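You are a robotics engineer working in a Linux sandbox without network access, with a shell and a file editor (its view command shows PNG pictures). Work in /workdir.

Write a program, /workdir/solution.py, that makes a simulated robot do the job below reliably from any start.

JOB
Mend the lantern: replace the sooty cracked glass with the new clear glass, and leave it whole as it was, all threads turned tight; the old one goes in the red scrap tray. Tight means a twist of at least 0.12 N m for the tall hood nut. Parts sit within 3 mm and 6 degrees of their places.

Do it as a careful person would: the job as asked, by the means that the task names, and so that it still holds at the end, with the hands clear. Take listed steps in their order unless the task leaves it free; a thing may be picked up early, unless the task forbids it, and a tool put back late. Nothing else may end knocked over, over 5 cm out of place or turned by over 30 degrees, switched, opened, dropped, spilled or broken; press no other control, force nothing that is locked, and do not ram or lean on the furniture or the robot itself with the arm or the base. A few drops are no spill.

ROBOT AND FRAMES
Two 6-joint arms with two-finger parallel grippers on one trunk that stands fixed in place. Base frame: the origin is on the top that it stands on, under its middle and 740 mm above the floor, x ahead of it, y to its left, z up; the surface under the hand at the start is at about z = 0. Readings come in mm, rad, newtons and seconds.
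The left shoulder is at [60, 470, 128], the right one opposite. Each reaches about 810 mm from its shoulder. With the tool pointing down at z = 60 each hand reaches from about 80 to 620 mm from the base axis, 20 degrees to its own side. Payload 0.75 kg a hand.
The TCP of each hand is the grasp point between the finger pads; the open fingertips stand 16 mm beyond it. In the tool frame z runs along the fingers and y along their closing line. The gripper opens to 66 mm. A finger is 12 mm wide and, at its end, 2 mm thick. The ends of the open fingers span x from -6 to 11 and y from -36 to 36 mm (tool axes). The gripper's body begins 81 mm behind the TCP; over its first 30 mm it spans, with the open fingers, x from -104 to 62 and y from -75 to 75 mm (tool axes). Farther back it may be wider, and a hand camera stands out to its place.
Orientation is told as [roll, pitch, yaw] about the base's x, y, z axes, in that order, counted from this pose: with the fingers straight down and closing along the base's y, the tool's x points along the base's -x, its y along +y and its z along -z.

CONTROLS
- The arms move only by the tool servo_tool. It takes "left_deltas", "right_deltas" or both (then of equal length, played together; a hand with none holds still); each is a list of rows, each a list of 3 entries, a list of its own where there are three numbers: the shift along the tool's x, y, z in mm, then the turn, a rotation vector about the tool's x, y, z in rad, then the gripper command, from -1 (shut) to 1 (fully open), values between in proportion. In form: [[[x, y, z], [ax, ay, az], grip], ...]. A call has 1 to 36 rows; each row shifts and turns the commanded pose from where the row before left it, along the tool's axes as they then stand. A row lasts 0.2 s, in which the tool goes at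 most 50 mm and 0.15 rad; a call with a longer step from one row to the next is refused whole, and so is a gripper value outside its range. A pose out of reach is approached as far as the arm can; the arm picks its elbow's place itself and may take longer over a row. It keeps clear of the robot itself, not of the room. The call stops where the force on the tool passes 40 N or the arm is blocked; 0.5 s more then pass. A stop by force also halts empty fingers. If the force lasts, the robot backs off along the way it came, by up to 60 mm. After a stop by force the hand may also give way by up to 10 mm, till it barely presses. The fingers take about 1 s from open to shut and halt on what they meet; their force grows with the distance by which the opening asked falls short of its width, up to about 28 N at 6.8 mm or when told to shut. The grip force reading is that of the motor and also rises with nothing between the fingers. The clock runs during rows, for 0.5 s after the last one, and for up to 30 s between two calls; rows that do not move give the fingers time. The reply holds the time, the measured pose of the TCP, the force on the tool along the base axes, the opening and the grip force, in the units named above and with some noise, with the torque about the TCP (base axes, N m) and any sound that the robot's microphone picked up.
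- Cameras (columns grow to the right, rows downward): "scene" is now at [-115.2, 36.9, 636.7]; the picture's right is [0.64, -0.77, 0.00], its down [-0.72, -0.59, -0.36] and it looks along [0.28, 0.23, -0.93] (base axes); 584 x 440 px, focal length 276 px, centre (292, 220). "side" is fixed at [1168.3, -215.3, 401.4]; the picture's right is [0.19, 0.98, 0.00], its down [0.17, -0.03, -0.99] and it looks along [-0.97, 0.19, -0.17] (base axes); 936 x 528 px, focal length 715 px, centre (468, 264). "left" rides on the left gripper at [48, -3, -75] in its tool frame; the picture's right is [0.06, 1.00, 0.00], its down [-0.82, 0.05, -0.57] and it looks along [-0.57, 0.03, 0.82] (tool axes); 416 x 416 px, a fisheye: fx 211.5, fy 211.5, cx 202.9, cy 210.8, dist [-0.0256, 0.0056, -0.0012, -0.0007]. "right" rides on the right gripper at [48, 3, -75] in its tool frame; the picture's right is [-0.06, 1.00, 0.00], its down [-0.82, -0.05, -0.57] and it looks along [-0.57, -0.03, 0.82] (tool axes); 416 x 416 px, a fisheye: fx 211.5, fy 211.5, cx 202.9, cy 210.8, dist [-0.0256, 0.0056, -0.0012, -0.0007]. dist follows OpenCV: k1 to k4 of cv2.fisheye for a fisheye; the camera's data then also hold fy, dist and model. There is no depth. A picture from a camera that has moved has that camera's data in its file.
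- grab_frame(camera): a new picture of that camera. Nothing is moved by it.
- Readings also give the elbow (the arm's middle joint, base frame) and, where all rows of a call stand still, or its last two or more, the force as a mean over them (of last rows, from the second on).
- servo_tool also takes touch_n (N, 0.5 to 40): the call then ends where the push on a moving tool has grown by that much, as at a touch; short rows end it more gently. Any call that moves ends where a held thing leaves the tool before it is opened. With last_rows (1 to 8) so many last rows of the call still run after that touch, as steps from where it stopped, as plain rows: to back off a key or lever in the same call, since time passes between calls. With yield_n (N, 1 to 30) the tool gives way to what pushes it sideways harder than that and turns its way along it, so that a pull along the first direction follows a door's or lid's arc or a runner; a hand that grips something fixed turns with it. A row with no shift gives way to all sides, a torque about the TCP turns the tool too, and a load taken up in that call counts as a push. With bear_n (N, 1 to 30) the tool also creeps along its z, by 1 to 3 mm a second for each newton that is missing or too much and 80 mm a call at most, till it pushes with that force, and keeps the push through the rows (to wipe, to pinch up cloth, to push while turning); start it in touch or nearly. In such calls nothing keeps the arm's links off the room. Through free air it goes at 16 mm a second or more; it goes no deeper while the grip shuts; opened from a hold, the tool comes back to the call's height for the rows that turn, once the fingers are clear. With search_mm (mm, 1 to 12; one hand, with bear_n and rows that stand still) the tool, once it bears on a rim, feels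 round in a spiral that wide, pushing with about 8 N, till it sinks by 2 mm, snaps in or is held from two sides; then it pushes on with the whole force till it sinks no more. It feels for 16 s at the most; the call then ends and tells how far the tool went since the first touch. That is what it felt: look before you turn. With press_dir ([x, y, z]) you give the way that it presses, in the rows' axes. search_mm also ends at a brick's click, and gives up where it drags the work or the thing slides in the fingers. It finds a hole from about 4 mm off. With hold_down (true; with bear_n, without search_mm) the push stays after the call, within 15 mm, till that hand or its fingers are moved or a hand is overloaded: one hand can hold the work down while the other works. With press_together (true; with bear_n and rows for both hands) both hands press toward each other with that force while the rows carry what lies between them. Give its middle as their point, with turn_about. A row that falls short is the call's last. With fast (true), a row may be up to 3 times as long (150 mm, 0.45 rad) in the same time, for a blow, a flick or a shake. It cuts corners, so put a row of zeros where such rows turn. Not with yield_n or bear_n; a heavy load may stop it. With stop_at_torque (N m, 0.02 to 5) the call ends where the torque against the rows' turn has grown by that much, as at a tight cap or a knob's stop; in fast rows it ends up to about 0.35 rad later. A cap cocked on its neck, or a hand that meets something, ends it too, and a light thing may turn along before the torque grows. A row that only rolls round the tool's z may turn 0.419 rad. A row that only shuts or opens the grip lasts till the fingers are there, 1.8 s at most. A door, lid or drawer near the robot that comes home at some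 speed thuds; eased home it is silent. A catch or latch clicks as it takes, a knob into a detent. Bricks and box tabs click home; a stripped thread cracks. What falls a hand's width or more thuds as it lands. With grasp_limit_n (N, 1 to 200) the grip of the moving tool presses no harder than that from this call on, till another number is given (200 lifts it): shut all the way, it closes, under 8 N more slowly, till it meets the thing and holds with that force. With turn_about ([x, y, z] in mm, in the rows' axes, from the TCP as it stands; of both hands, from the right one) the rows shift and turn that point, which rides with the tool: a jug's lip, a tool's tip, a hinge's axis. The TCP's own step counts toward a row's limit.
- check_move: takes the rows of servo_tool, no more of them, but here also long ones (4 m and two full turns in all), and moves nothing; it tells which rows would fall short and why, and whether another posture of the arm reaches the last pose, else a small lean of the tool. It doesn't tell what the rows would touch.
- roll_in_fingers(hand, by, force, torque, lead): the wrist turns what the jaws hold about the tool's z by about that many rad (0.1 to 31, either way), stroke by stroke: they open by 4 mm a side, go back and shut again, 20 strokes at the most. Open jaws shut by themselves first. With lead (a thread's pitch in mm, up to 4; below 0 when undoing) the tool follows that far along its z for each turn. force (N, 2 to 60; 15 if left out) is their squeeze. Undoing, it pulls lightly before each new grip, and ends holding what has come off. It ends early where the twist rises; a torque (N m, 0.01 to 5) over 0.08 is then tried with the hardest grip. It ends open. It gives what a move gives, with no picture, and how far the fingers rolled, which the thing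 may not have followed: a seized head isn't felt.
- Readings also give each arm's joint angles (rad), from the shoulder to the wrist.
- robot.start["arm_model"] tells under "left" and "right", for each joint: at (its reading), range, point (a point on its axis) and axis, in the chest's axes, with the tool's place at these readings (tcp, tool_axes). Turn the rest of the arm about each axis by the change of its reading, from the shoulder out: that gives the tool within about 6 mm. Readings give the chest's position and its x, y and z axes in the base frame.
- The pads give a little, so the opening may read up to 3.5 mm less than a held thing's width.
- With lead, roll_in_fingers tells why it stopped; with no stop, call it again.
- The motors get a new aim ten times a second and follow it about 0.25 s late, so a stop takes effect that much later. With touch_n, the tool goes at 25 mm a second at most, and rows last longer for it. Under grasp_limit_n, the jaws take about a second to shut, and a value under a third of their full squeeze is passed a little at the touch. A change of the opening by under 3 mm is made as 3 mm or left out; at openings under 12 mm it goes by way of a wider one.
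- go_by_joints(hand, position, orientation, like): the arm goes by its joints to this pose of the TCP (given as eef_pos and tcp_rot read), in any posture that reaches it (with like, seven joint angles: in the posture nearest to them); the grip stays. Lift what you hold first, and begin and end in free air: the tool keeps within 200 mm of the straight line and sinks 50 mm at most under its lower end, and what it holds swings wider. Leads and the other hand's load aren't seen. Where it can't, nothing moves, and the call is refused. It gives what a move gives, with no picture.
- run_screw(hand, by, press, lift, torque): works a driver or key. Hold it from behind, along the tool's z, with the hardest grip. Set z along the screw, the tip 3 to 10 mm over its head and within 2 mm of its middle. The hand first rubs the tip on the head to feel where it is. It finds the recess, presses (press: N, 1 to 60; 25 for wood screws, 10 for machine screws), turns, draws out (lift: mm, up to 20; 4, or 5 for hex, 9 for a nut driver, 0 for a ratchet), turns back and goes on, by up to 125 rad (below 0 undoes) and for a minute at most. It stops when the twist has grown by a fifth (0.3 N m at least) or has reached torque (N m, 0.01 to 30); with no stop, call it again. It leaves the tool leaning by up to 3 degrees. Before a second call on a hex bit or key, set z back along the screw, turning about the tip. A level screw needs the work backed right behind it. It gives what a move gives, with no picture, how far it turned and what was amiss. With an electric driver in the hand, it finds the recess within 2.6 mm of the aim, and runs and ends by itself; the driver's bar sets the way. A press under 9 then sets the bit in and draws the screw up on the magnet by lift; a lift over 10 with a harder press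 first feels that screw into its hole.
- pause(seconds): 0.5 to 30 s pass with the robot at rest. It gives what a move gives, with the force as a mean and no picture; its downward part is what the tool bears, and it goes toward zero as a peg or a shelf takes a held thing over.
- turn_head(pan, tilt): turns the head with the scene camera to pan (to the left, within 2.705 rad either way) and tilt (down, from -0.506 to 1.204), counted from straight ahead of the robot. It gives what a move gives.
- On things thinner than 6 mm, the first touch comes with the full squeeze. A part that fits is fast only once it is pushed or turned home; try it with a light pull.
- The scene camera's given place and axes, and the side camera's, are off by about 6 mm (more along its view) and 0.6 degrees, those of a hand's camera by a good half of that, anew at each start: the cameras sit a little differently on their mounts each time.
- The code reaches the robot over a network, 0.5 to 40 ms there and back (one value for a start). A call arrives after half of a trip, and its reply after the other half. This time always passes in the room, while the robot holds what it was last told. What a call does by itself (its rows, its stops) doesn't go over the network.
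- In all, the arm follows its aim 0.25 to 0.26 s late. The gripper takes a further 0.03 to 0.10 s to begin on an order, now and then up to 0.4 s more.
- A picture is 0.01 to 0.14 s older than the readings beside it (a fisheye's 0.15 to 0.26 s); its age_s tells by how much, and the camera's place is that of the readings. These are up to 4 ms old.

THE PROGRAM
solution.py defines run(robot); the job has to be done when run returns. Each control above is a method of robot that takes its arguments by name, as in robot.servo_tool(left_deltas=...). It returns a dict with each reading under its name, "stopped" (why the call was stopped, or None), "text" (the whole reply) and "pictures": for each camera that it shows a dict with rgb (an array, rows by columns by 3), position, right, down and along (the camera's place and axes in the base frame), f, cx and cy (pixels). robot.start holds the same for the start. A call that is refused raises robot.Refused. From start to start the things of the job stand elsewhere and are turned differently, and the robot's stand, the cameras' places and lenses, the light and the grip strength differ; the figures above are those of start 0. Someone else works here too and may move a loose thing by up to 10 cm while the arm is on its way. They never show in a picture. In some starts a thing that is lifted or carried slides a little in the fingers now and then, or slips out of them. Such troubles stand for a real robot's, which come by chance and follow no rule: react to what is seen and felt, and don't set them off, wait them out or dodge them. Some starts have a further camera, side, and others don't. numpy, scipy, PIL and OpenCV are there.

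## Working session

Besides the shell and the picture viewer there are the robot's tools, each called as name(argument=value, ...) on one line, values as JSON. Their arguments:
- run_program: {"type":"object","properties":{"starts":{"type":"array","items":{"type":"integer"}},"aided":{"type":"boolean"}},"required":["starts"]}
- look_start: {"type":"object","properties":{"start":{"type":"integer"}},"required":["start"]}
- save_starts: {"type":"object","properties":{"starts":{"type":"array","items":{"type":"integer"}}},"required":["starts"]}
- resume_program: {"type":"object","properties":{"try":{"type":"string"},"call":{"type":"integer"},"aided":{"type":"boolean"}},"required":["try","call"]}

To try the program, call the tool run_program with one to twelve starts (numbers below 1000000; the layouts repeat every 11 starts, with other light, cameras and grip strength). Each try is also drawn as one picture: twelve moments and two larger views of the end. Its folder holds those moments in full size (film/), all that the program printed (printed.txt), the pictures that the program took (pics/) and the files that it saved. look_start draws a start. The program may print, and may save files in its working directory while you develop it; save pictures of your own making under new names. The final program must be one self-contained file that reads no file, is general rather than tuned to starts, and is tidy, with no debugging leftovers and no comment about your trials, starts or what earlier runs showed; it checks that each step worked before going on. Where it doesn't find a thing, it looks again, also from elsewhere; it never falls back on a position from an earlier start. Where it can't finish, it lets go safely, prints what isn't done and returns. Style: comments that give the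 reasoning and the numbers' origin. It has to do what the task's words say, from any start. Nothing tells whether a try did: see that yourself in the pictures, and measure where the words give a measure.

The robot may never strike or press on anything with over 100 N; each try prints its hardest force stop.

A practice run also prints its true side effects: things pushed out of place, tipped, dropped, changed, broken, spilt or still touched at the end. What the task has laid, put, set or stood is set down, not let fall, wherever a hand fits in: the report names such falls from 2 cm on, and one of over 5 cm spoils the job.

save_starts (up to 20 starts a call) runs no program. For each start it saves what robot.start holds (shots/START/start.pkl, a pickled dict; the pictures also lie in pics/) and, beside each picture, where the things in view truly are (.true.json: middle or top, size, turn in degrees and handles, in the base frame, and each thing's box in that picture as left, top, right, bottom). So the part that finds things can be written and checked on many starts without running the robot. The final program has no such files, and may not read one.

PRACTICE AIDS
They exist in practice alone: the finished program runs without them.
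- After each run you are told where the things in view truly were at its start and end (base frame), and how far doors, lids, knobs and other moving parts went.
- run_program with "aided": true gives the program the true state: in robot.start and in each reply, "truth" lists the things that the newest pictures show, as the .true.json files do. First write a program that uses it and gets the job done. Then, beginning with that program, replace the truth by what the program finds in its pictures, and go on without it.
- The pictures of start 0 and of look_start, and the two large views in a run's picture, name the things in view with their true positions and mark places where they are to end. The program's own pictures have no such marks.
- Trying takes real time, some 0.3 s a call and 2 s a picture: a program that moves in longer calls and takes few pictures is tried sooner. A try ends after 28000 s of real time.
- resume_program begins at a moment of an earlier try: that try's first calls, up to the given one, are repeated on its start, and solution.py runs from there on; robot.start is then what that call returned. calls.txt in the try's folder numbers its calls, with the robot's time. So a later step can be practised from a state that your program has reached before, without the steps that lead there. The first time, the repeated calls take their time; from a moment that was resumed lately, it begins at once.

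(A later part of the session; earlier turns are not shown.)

View /workdir/dev/m.png

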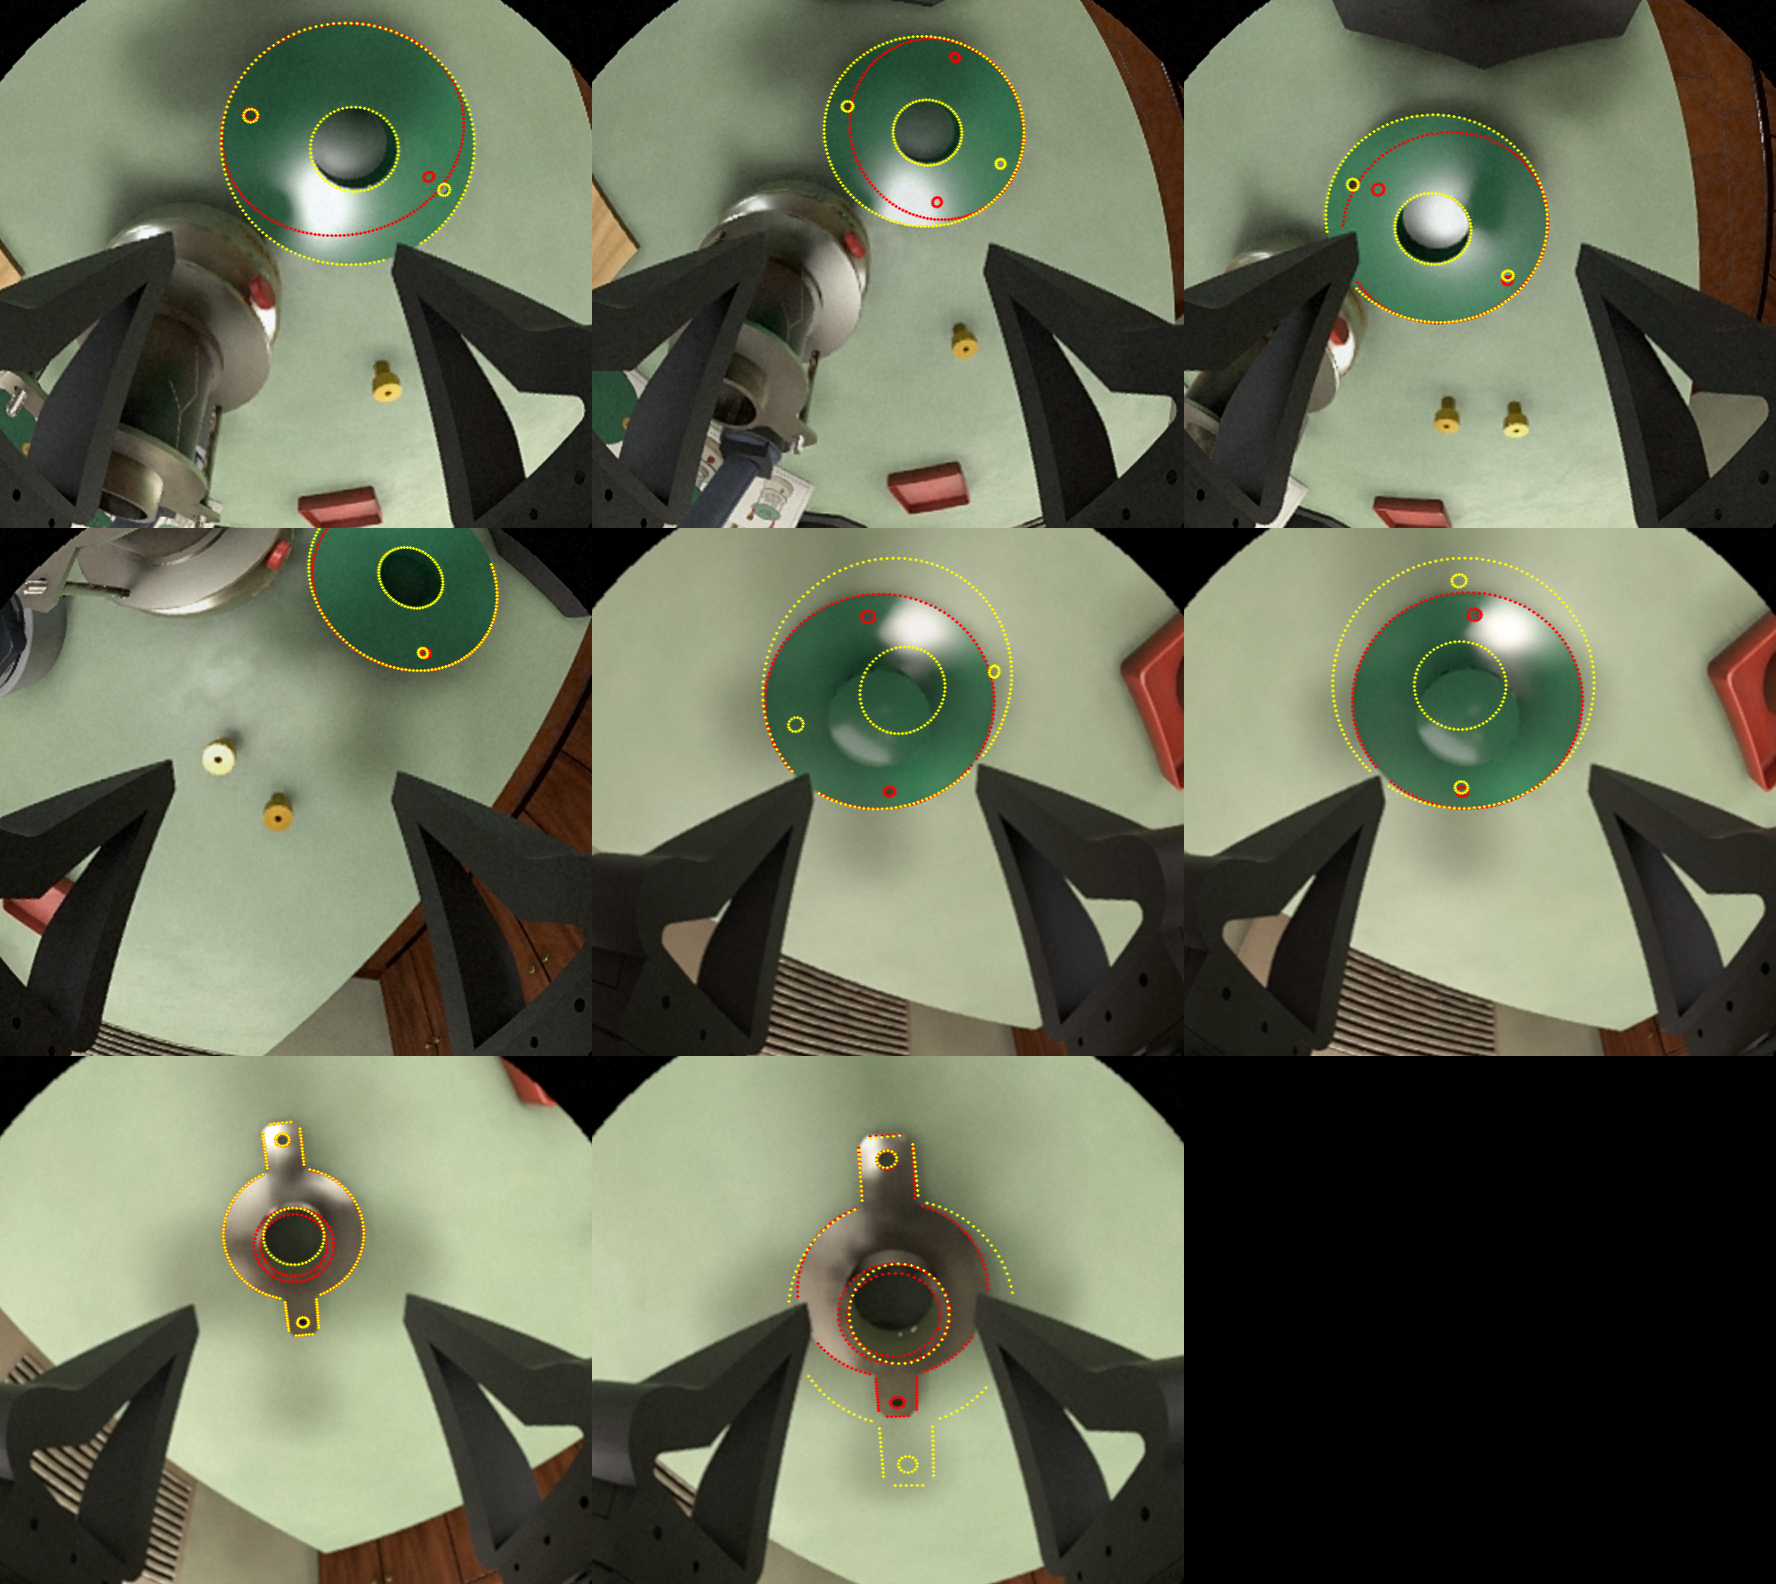

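```bash
cd /workdir && sed -n 1,420p src/60_job.py
```

```text
# ----------------------------------------------------------------------------------------------
# The job.
# ----------------------------------------------------------------------------------------------

TURNS = np.arange(-12, 12) * np.pi / 12     # the ways round in which a thing may be gripped
# How far a thing that stands on its support may be from a near guess: x, y, z, the two tilts, the turn.
STANDING = np.array([3.0, 3.0, 1.0, 0.006, 0.006, 0.05])
UPRIGHT = np.array([3.0, 3.0, 0.7, 0.002, 0.002, 0.05])     # the bare tank's few edges must not tip it
LEANING = np.array([3.0, 3.0, 2.0, 0.08, 0.08, 0.05])
SEATED = np.array([0.7, 0.7, 1.5, 0.004, 0.004, 0.01])
IN_HAND = np.array([1.5, 1.5, 1.5, 0.015, 0.015, 0.015])
LYING = np.array([1.0, 3.0, 3.0, 0.15, 0.01, 0.05])        # its x points down
FALLEN = np.array([3.0, 3.0, 3.0, 0.08, 0.08, 0.05])
ASKEW = np.array([5.0, 5.0, 5.0, 0.06, 0.06, 0.06])
TIPPED = np.array([0.35, 0.35, 5.0, 0.03, 0.08, 0.05])     # the lantern, about a stud that is in a held nut
WIDE = (7, 5, 3, 2, 1.5)    # px, the reaches of the search for edges from a poor guess
PADS = pose([0, 0, 8])      # the middle of where the pads hold a thing, in the tool frame
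TIPS = pose([3.5, 0, 9])    # the same for a leaning hand; no corner of a finger is over 11.5 mm from it
# The leans with which a fallen nut is taken and set down.  The outermost two are a quarter turn apart, and
# keep the gripper's body 18 mm over the table.
SWINGS = ((-0.65, 0.92), (0.92, -0.65), (0.0, 0.0), (-0.65, -0.65), (0.45, 0.45), (0.92, 0.92))
PINCH_LEAN = 0.87   # with the fingers one over the other, this keeps the gripper's body 10 mm over the table
# Where the hand looks from in turn: ahead of a thing's last place, beside it, over it, and with the wrist turned.
VIEWS = [(0, 0, 75, 0), (-60, 0, 130, 0), (20, 70, 130, 0.8), (20, -70, 130, -0.8), (70, 0, 130, 0), (-110, 60, 110, 0),
         (-110, -60, 110, 0), (0, 0, 60, 1.5), (90, 120, 190, 0), (90, -120, 190, 0), (-150, 0, 190, 0)]
SURE = 0.6          # the support from which a fit is believed: true ones have 0.7 or more, chance ones under 0.5
SLANT = 0.235       # a nut on its side balances on its head, or slants by this much with its shank's end down
TRAY_FLOOR = 4.0
BRIM = 142.0        # the height of the hood's brim on the lantern
# How far over its seat a part meets what guides it: the seat ring's top for the glass, else the studs' tops.
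ENTRY = {GLASS: 5.0, COLLAR: 13.0, HOOD: 10.0, NUT: 7.0}
# How far the hand steps aside (tool axes) for the camera to see the studs past a part that it holds.
ASIDE = {GLASS: (0, 0, 0), COLLAR: (14, 28, 0), HOOD: (0, 90, 0), NUT: (-18, 0, 0)}
PITCH = 0.8         # of the studs' thread, from the nut's rise per turn
THREAD = 5.2        # the nut's rise at which it comes free; it is then still 1.8 mm down on the stud's tip
TIGHT = 0.12        # N m, as the job asks
# How much more than that is asked of a nut's first try, and of its further ones: a weak gripper cannot give the most.
MARGINS = (1.45, 1.3, 1.2, 1.1, 1.05, 1.0)
HARDEST = 200       # as a grasp limit: none


class Job:
    def __init__(self, robot):
        self.arms = [Arm(robot, "left"), Arm(robot, "right")]
        self.lantern, self.tray, self.board = Thing("lantern", TANK), Thing("tray", TRAY), Thing("board", BOARD)
        self.old, self.new = Thing("old glass", GLASS, glass_shape), Thing("new glass", GLASS, clear_glass_shape)
        self.collar, self.hood = Thing("collar", COLLAR), Thing("hood", HOOD)
        self.nuts = [Thing("first nut", NUT, nut_shape, STUD_X), Thing("second nut", NUT, nut_shape, -STUD_X)]
        self.parts = [self.old, self.new, self.collar, self.hood] + self.nuts
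        for part in self.parts:
            part.mounted = part is not self.new
        self.room = Room(robot, self.arms, self.parts + [self.lantern, self.tray, self.board])
        self.main = None        # the arm nearer to the lantern
        self.glimpse = None     # where the last search saw something like what it sought, without being sure

    # -- what is known

    def shape_of(self, thing):
        if thing is not self.lantern:
            return thing.lying if thing.lying and tilt_of(thing.pose) > 0.8 else thing.shape
        # The clear glass hardly shows against the shiny deck, and a part that may be askew counts only as a cover.
        shapes = [(p, p.shape.at(*p.slot()[[0, 2], 3])) for p in self.parts if p.mounted and p is not self.new]
        return Shape(TANK.shape, *[shape if p.seated and not p.doubt else shape.blank() for p, shape in shapes])

    def record(self, thing, place):
        """Note where a thing is.  One that looks the same when turned is taken to have turned the least."""
        if thing.kind.period and thing.pose is not None:
            turn = yaw_of(place) - yaw_of(thing.pose)
            place = place @ pose(R=rot_z(wrap(turn, thing.kind.period) - turn))
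        thing.pose = place
        for part in self.parts:
            if thing is self.lantern and part.mounted and part.seated:
                part.pose = place @ part.slot()

    def survey(self):
        """Find the lantern, the tray and the board from the head, by their colours."""
        for arm in sorted(self.arms, key=lambda a: -abs(a.tool[1, 3])):
            self.room.stow(arm)
        pictures, wanted = [], [(self.lantern, HOOD, HOOD.seat), (self.tray, TRAY, 25.0), (self.board, BOARD, 8.0)]
        for pans in ((0.0, 1.3, -1.3), (0.6, 2.2, -2.2, -0.6)):
            pictures += self.room.overview(pans)
            for thing, kind, z in wanted:
                turns = np.arange(0, kind.period, 0.1) if kind is not HOOD else (0.0,)
                score, place = kind.pattern.find(pictures, (0, 0, z), 560, 5.0, turns)
                note('survey', thing.name, score, place[:3, 3], np.degrees(yaw_of(place)))  #D
                if score > 0.45:
                    self.record(thing, upright(place[:2, 3], thing.rest, yaw_of(place)))
            missing = [thing.name for thing, _, _ in wanted if thing.pose is None]
            if not missing:
                break
        else:
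            raise Trouble("not found: " + ", ".join(missing))
        self.room.map_table(pictures)
        # The clear glass hardly shows from the head.  It is on or by its board, where the hand will look for it.
        self.new.rest = BOARD.height + GLASS.height
        self.new.pose, self.new.doubt = upright(self.board.pose[:2, 3], self.new.rest), 90.0
        self.main = min(self.arms, key=lambda arm: arm.distance(self.lantern.pose[:3, 3]))

    # -- looking with the hand

    def look(self, arm):
        """A picture of the hand camera.  What the hand holds is measured in it, and then left out of it."""
        picture = arm.look()
        if arm.load:
            sideways = arm.load.kind is GLASS and tilt_of(arm.grasp) > 0.55        # only a fallen one is held so
            shape, guess = arm.load.lying if sideways else arm.load.shape, arm.tool @ arm.grasp
            fit = locate(picture, shape, guess, IN_HAND, offsets(), (2.5, 1.5))
            other = locate(picture, shape, guess, IN_HAND, offsets(2.0, 1.0, (-2.0, 0.0, 2.0)))
            fit = other if other.support > fit.support + 0.05 else fit
            if fit.support < 0.7:       # it may have slid in the fingers, or swung about the line between them
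                swung = [arm.tool @ PADS @ pose(R=rot_y(angle)) @ inv(PADS) @ arm.grasp
                         for angle in (0, -0.12, 0.12, -0.25, 0.25)]
                trials = offsets(10.0, 1.0, np.arange(-12.0, 5.0, 2.0))
                other = best_of(locate(picture, shape, T, ASKEW, trials, WIDE) for T in swung)
                fit = other if other.support > fit.support + 0.08 else fit
            note('  held', arm.load.name, fit.support, fit.seen, twist(inv(guess) @ fit.place) * DEG, arm.width)  #D
            if fit.support > 0.5 and fit.seen > 26:     # a glass seen end on shows too little to tell
                change = twist(inv(guess) @ fit.place)
                if norm(change[3:5]) < 0.02:        # no more than a picture's scatter, so the tilt is averaged
                    change[3:5] *= 0.4
                arm.grasp = arm.grasp @ nudge(change)
            picture.cover_shape(shape, inv(picture.pose) @ arm.tool @ arm.grasp)
        return picture

    def near_fit(self, picture, thing):
        """Fit a thing close to where it was last; the two arms' ideas of a place differ by up to 12 mm."""
        guess, heights = thing.pose, (0.0,)
        if not stands(thing.pose) and thing.pose[2, 3] > BRIM:          # where the arm was calibrated, heights are good
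            spread = FALLEN * [0.3, 0.3, 0.3, 1, 1, 1]
        elif not stands(thing.pose) or abs(picture.pose[2, 2]) < 0.5:   # a hand that leans far is less sure of them
            spread, heights = FALLEN, np.arange(-6.0, 7.0, 1.5)
        elif thing.kind is GLASS or tilt_of(thing.pose) > 0.06:         # it may stand on the edge of something
            spread = LEANING
        else:       # level on its support, or as high as it last seemed: far from its mark an arm may be 10 mm off
            guess, seemed = upright(thing.pose[:2, 3], thing.rest, yaw_of(thing.pose)), thing.pose[2, 3] - thing.rest
            spread = UPRIGHT if thing is self.lantern and not (self.collar.mounted and self.collar.seated) else STANDING
            heights += (seemed,) * bool(abs(seemed) > 3)
        turns = (-0.05, 0.0, 0.05) if thing.kind.period else (0.0,)
        fit = locate(picture, self.shape_of(thing), guess, spread, offsets(13.0, 1.0, heights, turns))
        if thing is self.tray and fit.shown < 0.7:      # with its ends out of view, it fits anywhere along its sides
            unmoved = locate(picture, thing.shape, guess, spread, offsets(), WIDE)
            return unmoved if unmoved.support > max(fit.support - 0.2, SURE) else fit
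        return fit

    def own_fit(self, picture, part):
        """Fit a part on the lantern by itself: it has some play there, and a nut has its own height."""
        fit = locate(picture, part.shape, part.pose, SEATED, offsets(heights=np.arange(-3.0, 7.0)))
        if fit.support < SURE:
            other = self.askew_fit(picture, part, part.pose)
            fit = other if other.support > max(fit.support + 0.15, SURE) else fit
        return fit

    @staticmethod
    def askew_fit(picture, part, seat):
        """Fit a part that may lie beside its seat, or with one side on a stud's top."""
        tilted = [seat] + [seat @ nudge([0, 0, 0, *(0.12 * heading(way)), 0]) for way in TURNS[::6]]
        trials = offsets(10.0, 1.0, np.arange(-2.0, 16.0, 2.0), (-0.1, 0.0, 0.1) if part.kind.period else (0.0,))
        return best_of(locate(picture, part.shape, T, ASKEW, trials, WIDE) for T in tilted)

    def far_fit(self, picture, thing, half=130.0, spread=STANDING, heights=(0.0,)):
        """Search a picture for a thing that may have been moved and turned: by its colour, or else by its rings."""
        shape, kind = self.shape_of(thing), thing.kind
        guess, rings = upright(thing.pose[:2, 3], thing.rest, yaw_of(thing.pose)), shape.rings()
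        for other in self.parts + [self.lantern]:       # a nut looks like its twin, and a glass like any ring
            if other is not thing and other.pose is not None and kind in (other.kind, GLASS):
                picture.cover_shape(other.kind.shape, inv(picture.pose) @ other.pose)
        if kind is NUT:
            return self.fallen_fit(picture, thing, half)
        if kind is GLASS:
            return self.glass_fit(picture, thing, half)
        if thing is self.lantern and self.hood.mounted and self.hood.seated:
            slot = self.hood.slot()[:3, 3]
            starts = [moved(HOOD.pattern.find([picture], guess[:3, 3] + slot, half, 3.0, heights=heights)[1], -slot)]
        elif kind.pattern:
            turns = (0.0,) if rings.curves else np.arange(0, kind.period, 0.06)
            starts = [kind.pattern.find([picture], guess[:3, 3], half, 2.0, turns, heights)[1]]
        else:
            starts = self.ring_search(picture, rings, guess, offsets(half, 2.0, heights))
        trials = offsets(2.0)
        if rings.curves:        # they give its place; the other edges then tell how it is turned
            fits = [locate(picture, rings, T, spread, offsets(4.0), WIDE) for T in starts]
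            fits.sort(key=lambda fit: -fit.merit)
            trials = offsets(2.0, turns=np.arange(-0.1, 0.11, 0.025))
            starts = [fit.place @ pose(R=rot_z(turn)) for fit in fits[:2] for turn in np.arange(0, kind.period, 0.2)]
        return best_of(locate(picture, shape, T, spread, trials) for T in starts)

    @staticmethod
    def ring_search(picture, rings, guess, trials):
        """The likeliest places of level rings, among those seen steeply: seen flat, they fit any straight edge."""
        to_eye = picture.pose[:3, 3] - (guess @ trials)[:, :3, 3]
        steep = to_eye[:, 2] > 0.7 * norm(to_eye[:, :2])
        return [picture.pose @ T for _, T in search(picture, rings, inv(picture.pose) @ guess, trials[steep], 6)]

    def glass_fit(self, picture, glass, half):
        """Search for a glass on the table or on the board: standing, leaning a little, or else on its side."""
        def worth(fit):     # one that has strayed to a slant at which it could not rest has met a straight edge
            return fit.support * min(fit.shown + 0.3, 1) * (abs(wrap(tilt_of(fit.place), np.pi / 2)) < 0.3)

        guess = upright(glass.pose[:2, 3], GLASS.height)
        starts = self.ring_search(picture, glass.shape.rings(), guess, offsets(half, 2.0, (0.0, BOARD.height)))
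        trials = offsets(2.0, 1.0, (-4.0, 0.0, 4.0), tilts=0.09)
        fits = [locate(picture, glass.shape, pose(T[:3, 3], rot_exp([*tilt, 0])), LEANING, trials)
                for T in starts for tilt in disc(0.17, 0.17)]
        if max(map(worth, fits)) < 0.75:
            starts, trials = [], offsets(36.0, 3.0)     # patch by patch, as its outline changes with the view
            for xy, turn in itertools.product(disc(half - 25, 50.0) + guess[:2, 3], np.arange(18) * np.pi / 18):
                axes = pose(R=rot_z(turn) @ rot_y(np.pi / 2))
                T = pose([*xy, GLASS.radius + 2.0]) @ axes @ pose(GLASS.height / 2 * UP)
                starts += search(picture, glass.lying, inv(picture.pose) @ T, inv(axes) @ trials @ axes, 1)
            starts.sort(key=lambda start: -start[0])
            trials = offsets(3.0, 1.0, np.arange(-6.0, 7.0, 3.0))
            fits += [locate(picture, glass.lying, picture.pose @ T, LYING, trials, WIDE) for _, T in starts[:12]]
        return max(fits, key=worth)

    def fallen_fit(self, picture, nut, half):
        """Search the table and the hood's brim for brass, and fit a nut to it: standing, on its head, or lying."""
        attitudes = [(np.eye(3), STANDING), (rot_y(np.pi), STANDING)]
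        attitudes += [(rot_z(turn) @ rot_y(np.pi / 2 - slant), LYING) for turn in TURNS for slant in (0.0, SLANT)]
        floors = [((*nut.pose[:2, 3], 0.0), half)]
        if self.hood.mounted:
            floors.append(((*self.lantern.pose[:2, 3], BRIM), HOOD.radius))
        fits = []
        for _ in range(3):
            finds = [(floor[2], *NUT.pattern.find([picture], floor + 18 * UP, within, 2.0)) for floor, within in floors]
            finds = [find for find in finds if find[1] > 0.15 or not fits]
            for (floor, _, middle), (R, spread) in itertools.product(finds, attitudes):
                guess = middle @ pose(R=R) @ pose(12 * UP)
                guess = moved(guess, (floor - NUT.span(guess)[0]) * UP)
                trials = offsets(10.0, 1.0, (0.0,) if floor else (-3.0, 0.0, 4.0))
                fits.append(locate(picture, nut.lying if spread is LYING else nut.shape, guess, spread, trials))
            best = max(fits, key=lambda fit: fit.merit * fit.shown)
            if best.support * best.shown > 0.75:
                break
            for _, _, middle in finds:      # other things are yellow too, so the next best patch is tried as well
                picture.cover_shape(Shape().solid(16.0, -15.0, 15.0), inv(picture.pose) @ middle)
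        return best

    def either_way_up(self, picture, part, half, fit):
        """The given fit of a loose hood or collar, or a clearly better one with the part the other way up."""
        part.overturn()
        other = self.far_fit(picture, part, half, LEANING)
        note('  over', part.kind in OVERTURNED, other.support, other.keyed, other.seen, other.shown, other.place[:3, 3])  #D
        if self.sure(other, part, max(fit.support + 0.1, 0.7)) and other.shown > 0.6:
            return other
        part.overturn()
        return fit

    def sighting(self, picture, thing, half, needed=SURE):
        """Look for a thing where it should be, then all round, and note its place.  Gives whether it is there."""
        if thing.kind is NUT and self.hood.mounted:
            picture.screens = [(HOOD.shape, inv(picture.pose) @ self.hood.pose)]
        fit = self.near_fit(picture, thing)
        note('near', thing.name, fit.support, fit.keyed, fit.seen, twist(inv(thing.pose) @ fit.place) * DEG, fit.place[:3, 3])  #D
        shift = norm(fit.place[:2, 3] - thing.pose[:2, 3])
        strayed = shift > 10 and fit.support < 0.7      # at the end of its search
        # Chance would not hit the very place, so a fit that does is believed with less support.
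        borne_out = shift < 3 and fit.seen > 100 and fit.support > 0.45 and (fit.keyed > 0.3 or not thing.kind.period)
        if thing.doubt > 10 or strayed or not (borne_out or self.sure(fit, thing, needed)):
            fit = self.far_fit(picture, thing, half, LEANING if thing.doubt else STANDING)
            note('far', thing.name, fit.support, fit.keyed, fit.seen, fit.shown, fit.place[:3, 3], fit.place[:3, 2], truth(thing))  #D
            if thing.kind in OTHER_WAY_UP and fit.support < 0.85:
                fit = self.either_way_up(picture, thing, half, fit)
            # So wide a search meets more chance fits, and half a nut, or half of what has fallen, fits in many ways.
            # The clear glass is faint in some lights, but chance would not show it at the same place in two views.
            least = 0.4 if thing.kind is not NUT and stands(fit.place) else 0.7
            twice = thing is self.new and self.glimpse is not None and norm(self.glimpse - fit.place[:3, 3]) < 4
            if not self.sure(fit, thing, SURE - 0.08 if twice else SURE + 0.05) or fit.shown < least:
                self.glimpse = fit.place[:3, 3] if fit.support > 0.45 else None
                return False
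            if thing.kind is NUT:
                thing.rest = fit.place[2, 3]
        self.record(thing, fit.place)
        return True

    def seated_sighting(self, picture, part, half):
        """The same for a part on the lantern: first the whole, then the part by itself."""
        # From as near as a nut is gripped, the parts' play puts their edges more than a pixel off the whole.
        if not self.sighting(picture, self.lantern, half, SURE - 0.1 * (part.kind is NUT)):
            return False
        own = self.own_fit(picture, part)
        off = inv(self.place_at(part, self.lantern)) @ own.place
        note('  own', part.name, own.support, own.seen, twist(off) * DEG)  #D
        if own.support > 0.5 and own.seen >= 25:
            part.pose, part.rise = own.place, off[2, 3] * (part.kind is NUT)
            return True
        return not part.doubt

    def glass_sighting(self, picture, glass, half):
        """Tell whether a glass is in its seat ring, or has one side on it and leans by 7 degrees, its top 8 mm off.

        The clear glass is too faint for a fit to be believed by itself, so the two cases are compared.
        """
        if not self.sighting(picture, self.lantern, half):
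            return False
        seat, trials = self.place_at(glass, self.lantern), offsets(1.5, 0.75, (-1.5, 0.0, 1.5))
        leaning = [seat @ nudge([*(8.0 * heading(way)), 3.5, *(0.13 * heading(way + np.pi / 2)), 0]) for way in TURNS]
        home = locate(picture, glass.shape, seat, SEATED, trials)
        cocked = best_of(locate(picture, glass.shape, T, IN_HAND, trials) for T in leaning)
        note('  seat', glass.name, home.support, cocked.support, twist(inv(seat) @ home.place) * DEG, twist(inv(seat) @ cocked.place) * DEG)  #D
        if abs(home.support - cocked.support) < 0.08 or max(home.support, cocked.support) < 0.4:
            return False
        glass.pose = best_of([home, cocked]).place
        glass.seated = self.on_seat(glass, glass.pose)
        return True

    def cover_sighting(self, picture, part, half):
        """Tell whether the collar or the hood has gone down over both studs."""
        fit = self.askew_fit(picture, part, self.place_at(part, self.lantern))
        if fit.support < 0.7 or not self.sure(fit, part):
            fit = best_of([fit, self.far_fit(picture, part, half, LEANING, (0.0, 5.0, 10.0))])
        note('  seat', part.name, fit.support, fit.keyed, twist(inv(self.place_at(part, self.lantern)) @ fit.place) * DEG)  #D
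        if not self.sure(fit, part):
            return False
        self.record(part, fit.place)
        # It may have drawn the lantern along.  The hood hides that, but lies so low only with both studs through it.
        under = upright(part.pose[:2, 3], self.lantern.pose[2, 3], yaw_of(part.pose))
        if part is self.collar and not self.on_seat(part, part.pose):
            fit = self.near_fit(picture, self.lantern)
            note('  under', fit.support, fit.keyed, fit.seen, twist(inv(self.lantern.pose) @ fit.place) * DEG)  #D
            under = fit.place if self.sure(fit, self.lantern) else self.lantern.pose
        elif not self.on_seat(part, part.pose, under):
            return True
        self.record(self.lantern, under)
        part.seated = self.on_seat(part, part.pose)
        return True

    def on_seat(self, part, place, lantern=None):
        """Whether a part at this pose is home.  One that is not is 5 mm or 5 degrees off at the least."""
        off = inv((self.lantern.pose if lantern is None else lantern) @ part.slot(0.0)) @ place
        turned = wrap(yaw_of(off), part.kind.period) if part.kind.period else 0.0
        return bool(norm(off[:2, 3]) < 3.2 and off[2, 3] < 3.0 and tilt_of(off) < 0.06 and abs(turned) < 0.07)

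    def spot(self, arm, thing, half=130.0):
        """Take a picture and look for a thing in it.  Gives how far it was from its last place, or None."""
        sighting, before = self.sighting, thing.pose
        if thing.mounted and thing.seated:
            sighting = self.seated_sighting
        elif thing.mounted:
            sighting = self.glass_sighting if thing.kind is GLASS else self.cover_sighting
        if not sighting(self.look(arm), thing, half):
            return None
        thing.doubt = 0.0
        return norm(thing.pose[:2, 3] - before[:2, 3])

    @staticmethod
    def sure(fit, thing, needed=SURE):
        """Whether to believe a fit.  Its rings fit a thing however it is turned, so the other edges must agree."""
        if thing.kind is NUT and fit.place[2, 3] > BRIM:        # in the dome's shade its edges are faint
            needed -= 0.1
        return fit.seen >= 15 and fit.support > needed and (fit.keyed > 0.38 or not thing.kind.period)

    def viewpoint(self, arm, p, ahead, height, turn=0.0, lean=0.0, aside=0.0):
        """A tool pose over the point p, drawn back where that is out of reach; None where there is no room."""
        way = arm.azimuth(p)
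        out = max(arm.distance(p) + ahead, 175.0)
        for higher, back in sorted(itertools.product((0, 40, 90, 150), (0, 20, 40, 70, 100, 140)), key=sum):
            xy = arm.links.shoulder[:2] + (out - back) * heading(way) + aside * heading(way + np.pi / 2)
            T = pointing_down([*xy, p[2] + height + higher], arm.azimuth(xy) + turn, lean)
            if out - back >= 175 and arm.reaches(T) and self.room.gaps(arm, [arm.cal.readings_for(T)])[0] > 25:
                return T
        return None

    def find(self, arm, thing):
        """Find a thing with the hand camera: from over its last place, else from other sides and higher up."""
        def shows_from(T, half):
            if T is not None:
                self.room.travel(arm, T)
            return T is not None and self.spot(arm, thing, half) is not None

        self.use(arm)
        self.glimpse = None
        whole = self.lantern if thing.mounted else thing
        near = [(0, 0, 45, 0), (0, 0, 45, 1.2)] * (thing.mounted and not thing.seated)
        for ahead, aside, height, turn in near + VIEWS:
            half = 65.0 + height        # the higher the view, the wider the search
            T = self.viewpoint(arm, whole.pose[:3, 3], ahead, height + whole.doubt / 2, turn, aside=aside)
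            if shows_from(T, half):
                return
            if self.glimpse is not None and shows_from(self.viewpoint(arm, self.glimpse, -25, 90, -turn), half):
                return
        raise Trouble("the %s is not to be found" % thing.name)

    def use(self, arm):
        for other in self.arms:
            if other is not arm:
                self.room.stow(other)

    def calibrate(self, arm, mark):
        """Teach an arm its own errors by looking at its fingers, and at one thing from several poses."""
        self.use(arm)
        arm.cal.begin(mark.pose)
        arm.open_to(66)
        # Ahead, height, turn, lean: first from well above, as the arm may be 25 mm off; the leaning view tells
        # the forearm's errors from the wrist's, the turned ones the wrist's from the camera's.
        views = [(-30, 130, 0, 0), (-120, 90, 0, 0.3), (0, 75, 0, 0), (0, 75, 1.3, 0), (0, 75, -1.3, 0),
                 (-60, 120, 0.6, 0), (-70, 90, -0.6, 0.2), (40, 100, 0, -0.15)]
        low = 45 * (mark.rest < 100)        # a flat thing is larger, and fills the picture from farther off
        for ahead, height, turn, lean in views * 3:
            T = self.viewpoint(arm, mark.pose[:3, 3], ahead, height + low, turn, lean)
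            if T is None:
                continue
            self.room.travel(arm, T)
            picture, known = arm.look(at_fingers=True), len(arm.cal.sightings)
            fit = locate(picture, self.shape_of(mark), mark.pose, ASKEW, offsets(6.0, 1.5), WIDE)
            if known < 2 or fit.support < 0.7:
                fit = best_of([fit, self.far_fit(picture, mark, 140.0, ASKEW, np.arange(-28.0, 29.0, 7.0))])
            note('sight', mark.name, fit.support, fit.keyed, fit.seen, twist(inv(mark.pose) @ fit.place) * DEG)  #D
            if not self.sure(fit, mark) or fit.seen < 60:
                continue
            shift = norm(fit.place[:2, 3] - mark.pose[:2, 3])
            self.record(mark, fit.place)
            if not known or shift > (25 if known == 1 else 8):      # more than is left of the arm's error: it was moved
                start = arm.cal.mark()[:2, 3] if not known and shift < 45 else mark.pose[:2, 3]
                arm.cal.begin(upright(start, mark.rest, yaw_of(mark.pose)))
            fit.pose = inv(picture.pose) @ mark.pose
            worst = arm.cal.saw_mark(arm.q, fit)
            self.record(mark, arm.cal.mark())
            if known >= 2:
                self.room.add_to_map(picture)
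```

```bash
cd /workdir && cat src/00_head.py src/30_parts.py src/50_room.py
```

```text
"""Mend the lantern: nuts, hood and collar off, the sooty glass into the tray, the clear one in, and all back on, tight.

The arms' readings are off by several millimetres and degrees, while the holes of hood and collar have 0.4 mm
of play on their studs.  So the head camera only finds things roughly.  Each arm then learns its own errors from
its hand camera, and every grip and every setting down is aimed from a picture taken just before it, and checked
by one taken just after.  A thing that has been moved, has slipped, or sits askew is found and handled anew.
"""

# ----------------------------------------------------------------------------------------------
# The things of the job.  Each has its origin in the middle of its top.  The sizes were measured
# on pictures of the calibrated hand camera, the colours as Picture.tints gives them.
# ----------------------------------------------------------------------------------------------

def table_green(red, blue, light):
    return ramp(np.hypot(red, blue), 0.09, 0.05) * ramp(light, -1.0, -0.7)


def enamel_green(red, blue, light):
    return ramp(red, -0.15, -0.35)


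def brass_yellow(red, blue, light):
    return ramp(blue, -0.25, -0.45) * ramp(red, 0.05, 0.15) * ramp(red + blue, 0.15, 0.0)


def tray_red(red, blue, light):
    return ramp(red, 0.35, 0.5) * ramp(red + blue, 0.3, 0.5) * ramp(light, -1.4, -1.0)


def board_orange(red, blue, light):
    return ramp(red, 0.12, 0.2) * ramp(red, 0.6, 0.5) * ramp(blue, 0.03, -0.05) * ramp(light, -0.9, -0.6)


def paper_white(red, blue, light):
    return ramp(np.minimum(red, blue), 0.02, 0.06) * ramp(red, 0.3, 0.2) * ramp(light, -0.6, -0.3)


def circles(radii, z, n=24):
    return np.array([(*(r * heading(2 * np.pi * i / n)), z) for r in radii for i in range(n)])


def frames(length, width, insets, z):
    """Points along a rectangle's sides, at each inset from them."""
    return np.array([(*(np.array(p) * s * [length / 2 - d, width / 2 - d]), z) for d in insets for s in (-1, 1)
                     for t in np.linspace(-0.8, 0.8, 6) for p in ((t, 1), (1, t))])


class Kind:
    """What is known beforehand about one kind of thing."""

    def __init__(self, height, radius, shape, pattern=None, period=0.0, seat=None, grip=None):
        self.height, self.radius, self.shape, self.pattern = height, radius, shape, pattern
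        self.period = period        # the turn after which it looks the same; 0 for a round thing
        self.seat = seat            # the height of its top over the table when it is on the lantern
        if grip:
            # Its width between the pads, the opening to come down with, the TCP's height over its top, and
            # the squeeze in N.
            self.width, self.opening, self.grip_z, self.squeeze = grip

    def span(self, T):
        """The heights of its lowest and of its highest point at the pose T."""
        slant = np.sqrt(max(1 - T[2, 2] ** 2, 0))
        z = [apply(T, (x, 0, end))[2] + s * r * slant
             for x, r, *ends in self.shape.solids for end in ends for s in (-1, 1)]
        return min(z), max(z)


STUD_X, STUD_R, HOLE_R = 52.0, 2.9, 3.3


def tank_shape():
    """The deck, the mantle, and the two rods, each with a shoulder for the collar and a chamfered stud above it."""
    shape = Shape().ring(58.0, -83.5).solid(58.0, -86.0, -83.5).solid(12.0, -83.5, -24.0)
    for x in (-STUD_X, STUD_X):
        shape.post(2.6, -80.0, -16.0, x).ring(5.8, -13.3, x).solid(5.8, -16.0, -13.3, x)
        shape.post(STUD_R, -13.0, -1.5, x).ring(1.6, 0.0, x)
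    return shape


def glass_shape(lying=False):
    """A tube's rim, or its outline.  That has few points on the ends, since one seen edge on fits any straight edge."""
    if lying:
        return Shape().post(29.0, -70.0, 0.0).ring(29.0, 0.0, most=28).ring(29.0, -70.0, most=28)
    return Shape().ring(29.0, 0.0).ring(26.0, 0.0).solid(29.0, -70.0, 0.0)


def clear_glass_shape(lying=False):
    """The clear glass's edges are faint.  Its two blue lines, and its foot as seen from inside, tell how it leans."""
    shape = glass_shape(lying)
    for z in (-13.0, -57.0):
        shape.ring(29.2, z, dark=True, bore=0.0 if lying else 26.0)
    return shape if lying else shape.ring(26.0, -70.0, bore=26.0)


def collar_shape(overturned=False):
    """A tube on a disc with two ears."""
    shape, z = Shape().ring(15.8, 0.0), 0.0 if overturned else -16.0        # z: the disc's upper face
    if not overturned:
        shape.ring(19.0, 0.0).solid(19.0, z, 0.0)
    shape.solid(37.0, z - 3, z)
    for s in (-1, 1):
        shape.ring(37.0, z - 0.3, arc=s * np.pi / 2 + np.array([-1.28, 1.28])).ring(HOLE_R, z, s * STUD_X)
        shape.edge((s * 61.0, -5.0, z - 0.3), (s * 61.0, 5.0, z - 0.3), 6)
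        for y in (-9.0, 9.0):
            shape.edge((s * 38.0, y, z - 0.3), (s * 57.0, y, z - 0.3), 12)
        for x in (38.0, 45.0, 52.0):
            shape.solid(9.0, z - 3, z, s * x)
    return shape


def hood_shape(overturned=False):
    """A flat brim with two holes, and a hollow dome."""
    z = 0.0 if overturned else -26.6                                        # the brim's upper face
    shape = Shape().ring(64.0, z).solid(64.0, z - 2.4, z).ring(HOLE_R, z, -STUD_X).ring(HOLE_R, z, STUD_X)
    return shape.ring(21.5, 0.0) if overturned else shape.solid(25.0, z, -7.0).solid(16.0, -7.0, -2.0)


def brim_pattern(z):
    return Pattern(enamel_green, circles((44, 52, 60), z), circles((68, 75), z))


def nut_shape(lying=False):
    """A knurled head on a thinner shank.  Its bore does not show from above when it lies on its side."""
    shape = Shape().ring(11.0, 0.0).post(11.0, -12.0, 0.0).ring(11.0, -12.0).post(6.5, -30.0, -12.0).ring(6.5, -30.0)
    return shape if lying else shape.ring(2.7, 0.0).ring(2.7, -30.0)


def leaflet_points(across, heights):
    """Points of the leaflet's sheet, which leans back by 31 degrees; across is a list of y."""
    return np.array([(0.6 * z, y, z) for z in heights for y in across])


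TANK = Kind(149.0, 66.0, tank_shape(), period=np.pi)
GLASS = Kind(70.0, 29.0, glass_shape(), seat=136.0, grip=(58.0, 66.0, -8.0, 16))
COLLAR = Kind(19.0, 62.0, collar_shape(), period=np.pi, seat=155.0, grip=(37.6, 52.0, 2.5, 20))
HOOD = Kind(29.0, 64.0, hood_shape(), brim_pattern(-26.6), np.pi, seat=168.0, grip=(49.7, 66.0, -6.0, 20))
# These two may land upside down when they slip.  Then they look so unlike themselves that they count as other kinds.
COLLAR_OVER = Kind(19.0, 62.0, collar_shape(overturned=True), period=np.pi, grip=(3.0, 30.0, 0.0, 20))
HOOD_OVER = Kind(29.0, 64.0, hood_shape(overturned=True), brim_pattern(0.0), np.pi, grip=(2.4, 30.0, 0.0, 20))
OVERTURNED = (COLLAR_OVER, HOOD_OVER)
OTHER_WAY_UP = {COLLAR: COLLAR_OVER, COLLAR_OVER: COLLAR, HOOD: HOOD_OVER, HOOD_OVER: HOOD}
NUT = Kind(30.0, 11.0, nut_shape(), Pattern(brass_yellow, circles((5, 8.5), 0.0, 12), circles((18,), 0.0, 12)),
           seat=172.0, grip=(21.0, 32.0, 3.0, 10))
TRAY = Kind(25.0, 85.0, Shape().box(131.0, 111.0, 25.0, 4.0),
            Pattern(tray_red, frames(130, 110, (6, 16, 35), 0.0), frames(130, 110, (-8, -16), 0.0)), np.pi)
# The board's sides are too dark to show a colour, so its outline is that of its top.
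BOARD = Kind(8.0, 78.0, Shape().box(110.0, 110.0, 0.0),
             Pattern(board_orange, frames(110, 110, (4, 12, 30), 0.0), frames(110, 110, (-5, -12), 0.0)), np.pi / 2)
LEAFLET = Pattern(paper_white, leaflet_points(np.linspace(-200, 200, 9), (15, 75, 135, 195, 255)),
                  np.vstack([leaflet_points((-230, 230), (15, 75, 135, 195, 255)),
                             leaflet_points(np.linspace(-200, 200, 5), (-15, 290))]))



# ----------------------------------------------------------------------------------------------
# The room: where things are, the ways between them, and the free places on the table.
# ----------------------------------------------------------------------------------------------

class Thing:
    """One thing of the job.  Its pose is where it was last seen or left, None while it is in a hand."""

    def __init__(self, name, kind, shapes=None, stud=0.0):
        self.name, self.kind, self.stud = name, kind, stud      # stud: its x on the lantern
        # How it looks when it is not on the lantern: standing, and on its side if it can lie on that.
        self.shape, self.lying = (shapes(), shapes(lying=True)) if shapes else (kind.shape, None)
        self.pose, self.mounted = None, False
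        self.seated = True              # false from when it is let go on the lantern till it is seen to be home
        self.rest = kind.height         # the height of its top over the table while it is not on the lantern
        self.rise = 0.0                 # how far it stands above its seat while it is on the lantern
        self.doubt = 0.0                # how far from its pose it may be, as long as no camera has seen it

    def slot(self, rise=None):
        """Its pose in the lantern's frame."""
        return pose([self.stud, 0, self.kind.seat - TANK.height + (self.rise if rise is None else rise)])

    def overturn(self):
        """From now on it counts as lying the other way up."""
        self.kind = OTHER_WAY_UP[self.kind]
        self.shape = self.kind.shape

    def columns(self):
        """Upright cylinders that enclose it: rows of x, y, radius, bottom and top."""
        if not stands(self.pose):
            x, y, _ = apply(self.pose, (0, 0, -self.kind.height / 2))
            radius = np.hypot(self.kind.radius, self.kind.height / 2)
            return [(x, y, radius + self.doubt, 0.0, self.kind.span(self.pose)[1])]
        solids = self.kind.shape.solids or [(0.0, self.kind.radius, 0.0, 0.0)]
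        tops = apply(self.pose, [(x, 0, high) for x, _, _, high in solids])
        return [(x, y, solid[1] + self.doubt, 0.0, z) for (x, y, z), solid in zip(tops, solids)]


def rod(a, b, radius):
    """A slanted rod as a row of upright cylinders."""
    return [(x, y, radius, z - radius, z + radius) for x, y, z in np.linspace(a, b, int(norm(b - a) / radius) + 2)]


class Room:
    # The hand as balls (x, y, z, radius in the tool frame): slide rail, motor, camera and wrist.  They cover
    # the gripper's stated extent, and what the side camera shows of the rest.
    HAND = np.array([(0, 55, -85, 32), (0, -55, -85, 32), (0, 0, -85, 38), (-78, 0, -108, 36), (-40, 0, -115, 30),
                     (50, 0, -80, 18), (0, 0, -140, 36), (0, 0, -195, 40)], float)
    MARGIN = 35.0       # wanted between the arm and all else: an arm not yet calibrated is up to 25 mm off
    CELL = 10.0         # the table map's grid

    def __init__(self, robot, arms, things):
        self.robot, self.arms, self.things = robot, arms, things
        # The head's mast, which leans back, and the arms' feet: plate, turret and the box behind it.
        self.fixed = [(0, 0, 50, 0, 50), (0, 0, 32, 0, 90)] + rod(90.0 * UP, np.array([-160.0, 0, 560]), 20.0)
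        for x, y, _ in (arm.links.shoulder for arm in arms):
            self.fixed += [(x, y, 105, 0, 14), (x, y, 68, 0, 80), (x - 135, y, 70, 0, 58)]
        g = np.arange(-620, 621, self.CELL)
        self.grid = np.dstack(np.meshgrid(g, g, indexing="ij"))
        self.bare = np.zeros(self.grid.shape[:2], bool)         # where the table is known to be bare

    # -- the view from the head

    def overview(self, pans=(0.0, 1.3, -1.3)):
        """Pictures of the head camera; at its steepest tilt three of them cover all that the arms reach."""
        pictures = []
        for pan in pans:
            self.robot.turn_head(pan=pan, tilt=1.2)
            self.robot.pause(seconds=0.5)
            pictures.append(Picture(self.robot.grab_frame(camera="scene")["pictures"]["scene"]))
        return pictures

    def map_table(self, pictures):
        """Note the bare table, and the leaflet's stand, which is the one tall thing that is not of the job."""
        ground = np.dstack([self.grid, np.zeros(self.bare.shape)])
        views = [picture.share(table_green, ground) for picture in pictures]
        self.bare = sum(match * seen for match, seen in views) > 0.45 * np.maximum(sum(seen for _, seen in views), 1)
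        score, stand = LEAFLET.find(pictures, (0, 0, 0), 480, 10.0, np.arange(0, 2 * np.pi, 0.06))
        if score > 0.45:
            sheet = apply(stand, leaflet_points(np.linspace(-200, 200, 15), np.linspace(20, 265, 7)))
            self.fixed += [(x, y, 22, 0, z + 10) for x, y, z in sheet]

    def add_to_map(self, picture):
        """A hand camera sees the table behind what hides it from the head."""
        match, seen = picture.share(table_green, np.dstack([self.grid, np.zeros(self.bare.shape)]))
        self.bare |= seen & (match > 0.6) & (norm(self.grid - picture.pose[:2, 3]) < 300)

    # -- keeping clear

    def obstacles(self, arm, skip=()):
        columns = list(self.fixed)
        for thing in self.things:
            if thing.pose is not None and thing not in skip:
                columns += thing.columns()
        for other in self.arms:
            if other is not arm and other not in skip:
                elbow, wrist, tool = other.links.chain(other.q)
                columns += rod(other.links.shoulder, elbow, 45.0) + rod(elbow, wrist, 45.0)
                columns += rod(wrist, tool[:3, 3] + 50 * UP, 90.0)
        return np.array(columns, float)

    def balls(self, arm, q):
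        """Forearm, hand, fingers and load at the readings q: rows of x, y, z and radius."""
        elbow, wrist, tool = arm.links.chain(q + arm.cal.error(q))
        fingers = [(0, s * (arm.width / 2 + y), z, r) for s in (-1, 1) for y, z, r in ((14, -40, 22), (0, 8, 8))]
        hand = np.vstack([self.HAND, fingers])
        if arm.load:
            kind = arm.load.kind
            ends = (4 - kind.height, -4.0) if arm.load.lying else (4 - kind.height,)
            rims = apply(arm.grasp, np.vstack([circles((0, kind.radius - 4), z, 12) for z in ends]))
            hand = np.vstack([hand, np.column_stack([rims, np.full(len(rims), 4.0)])])
        middles = np.vstack([np.linspace(elbow, wrist, 6), apply(tool, hand[:, :3])])
        return np.column_stack([middles, np.r_[np.full(6, 35.0), hand[:, 3]]])

    def gaps(self, arm, joints, skip=(), table=False):
        """For each set of readings, the least distance from the arm to anything else; the table counts if asked for."""
        c = np.vstack([self.obstacles(arm, skip)] + [(0, 0, 2000, -100, 0)] * table)
        b = np.array([self.balls(arm, q) for q in joints])[:, :, None]
        beside = np.hypot(b[..., 0] - c[:, 0], b[..., 1] - c[:, 1]) - c[:, 2]
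        above = np.maximum(b[..., 2] - c[:, 4], c[:, 3] - b[..., 2])
        apart = np.hypot(np.maximum(beside, 0), np.maximum(above, 0)) + np.minimum(np.maximum(beside, above), 0)
        return (apart - b[..., 3]).min(axis=(1, 2))

    def route(self, arm, goal):
        """Readings that lead to the tool pose goal: up, across (drawn in toward the shoulder if need be), down."""
        start = arm.tool
        ends = [arm.q, arm.cal.readings_for(goal)]
        if not arm.links.allows(ends[1]):
            raise Trouble("a place is out of the %s arm's reach" % arm.side)
        far = norm(goal[:3, 3] - start[:3, 3]) > 130

        def raised(T, z, within):
            for r in np.arange(min(arm.distance(T[:3, 3]), within), 130, -10):
                xy = arm.links.shoulder[:2] + r * heading(arm.azimuth(T[:3, 3]))
                q = arm.cal.readings_for(pose([*xy, z], T[:3, :3]))
                if arm.links.allows(q):
                    return [q]
            return []

        best = (-np.inf, None)
        level = max(start[2, 3], goal[2, 3], 170.0 * far)       # on a longer way, above all that lies on the table
        for lift, within in itertools.product((0, 25, 55, 90, 140, 200), (600, 400, 300, 210)):
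            z = level + lift
            keys = ends[:1] + raised(start, z, 600) + raised(start, z, within) + raised(goal, z, within)
            keys += raised(goal, z, 600) + ends[1:]
            joints = [arm.q]
            for q in keys[1:]:      # a row takes 0.2 s: these steps make 160 mm a second at a middling reach
                n = int(np.ceil((np.abs(q - joints[-1]) / [0.07, 0.07, 0.07, 0.1, 0.1, 0.12]).max() - 0.05))
                joints += list(np.linspace(joints[-1], q, n + 1)[1:])
            joints = joints[1:] or ends[1:]
            gaps = self.gaps(arm, [arm.q] + joints, table=True)
            places = np.array([arm.cal.true_pose(q)[:3, 3] for q in [arm.q] + joints])
            # Near its two ends a way cannot be much clearer than they are.
            wanted = np.minimum.reduce([np.full(len(gaps), self.MARGIN)] + [
                gaps[i] - 3 + 0.3 * np.maximum(norm(places - places[i]) - 40, 0) for i in (0, -1)])
            spare = (gaps - wanted).min()
            if spare >= 0:
                return joints
            if gaps.min() > min(gaps[0] - 3, gaps[-1] - 3, 8):
                best = max(best, (spare, joints), key=lambda option: option[0])
        if best[1] is None:
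            raise Trouble("the %s arm has no clear way" % arm.side)
        return best[1]

    def travel(self, arm, goal):
        for _ in range(3):
            if not arm.follow(self.route(arm, goal)):
                return
            arm.go(moved(arm.tool, 20 * UP))
        raise Trouble("the %s arm is held up on its way" % arm.side)

    def stow(self, arm):
        """Out of the other arm's way and of the head camera's view: straight ahead of its own shoulder."""
        T = pointing_down(arm.links.shoulder + [240, 0, 200], 0.0)
        if norm(arm.tool[:3, 3] - T[:3, 3]) > 30:
            self.travel(arm, T)

    # -- free places

    def free_places(self, thing, arms, near, count, kept=()):
        """Places to set a thing down, the best first: in reach of these arms, near a point, off the discs kept."""
        bare = self.bare.copy()
        for x, y, r in [c[:3] for c in self.obstacles(arms[0], skip=[thing]) if c[3] < 60] + list(kept):
            bare &= norm(self.grid - (x, y)) > r
        room = cv2.distanceTransform(np.pad(bare, 1).astype(np.uint8), cv2.DIST_L2, 5)[1:-1, 1:-1] * self.CELL
        room -= thing.kind.radius
        # 30 mm cover the map's error and the open fingers; more is better, as someone may move things about.
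        merit = np.where(room > 30, np.minimum(room, 70) / 50 + np.minimum(room, 120) / 150, -np.inf)
        merit -= norm(self.grid - near[:2]) / 300
        for arm in arms:
            out = self.grid - arm.links.shoulder[:2]
            merit -= 6 / len(arms) * ramp(norm(out), 470, 640) + 2 * ramp(norm(out), 260, 200)
            behind = np.abs(np.arctan2(out[..., 1], out[..., 0])) > 2.7
            merit[(norm(out) < 200) | (norm(out) > 640) | behind] = -np.inf
        places = []
        while len(places) < count and merit.max() > -np.inf:
            places.append(self.grid.reshape(-1, 2)[merit.argmax()])
            merit[norm(self.grid - places[-1]) < 25] = -np.inf
        return places
```

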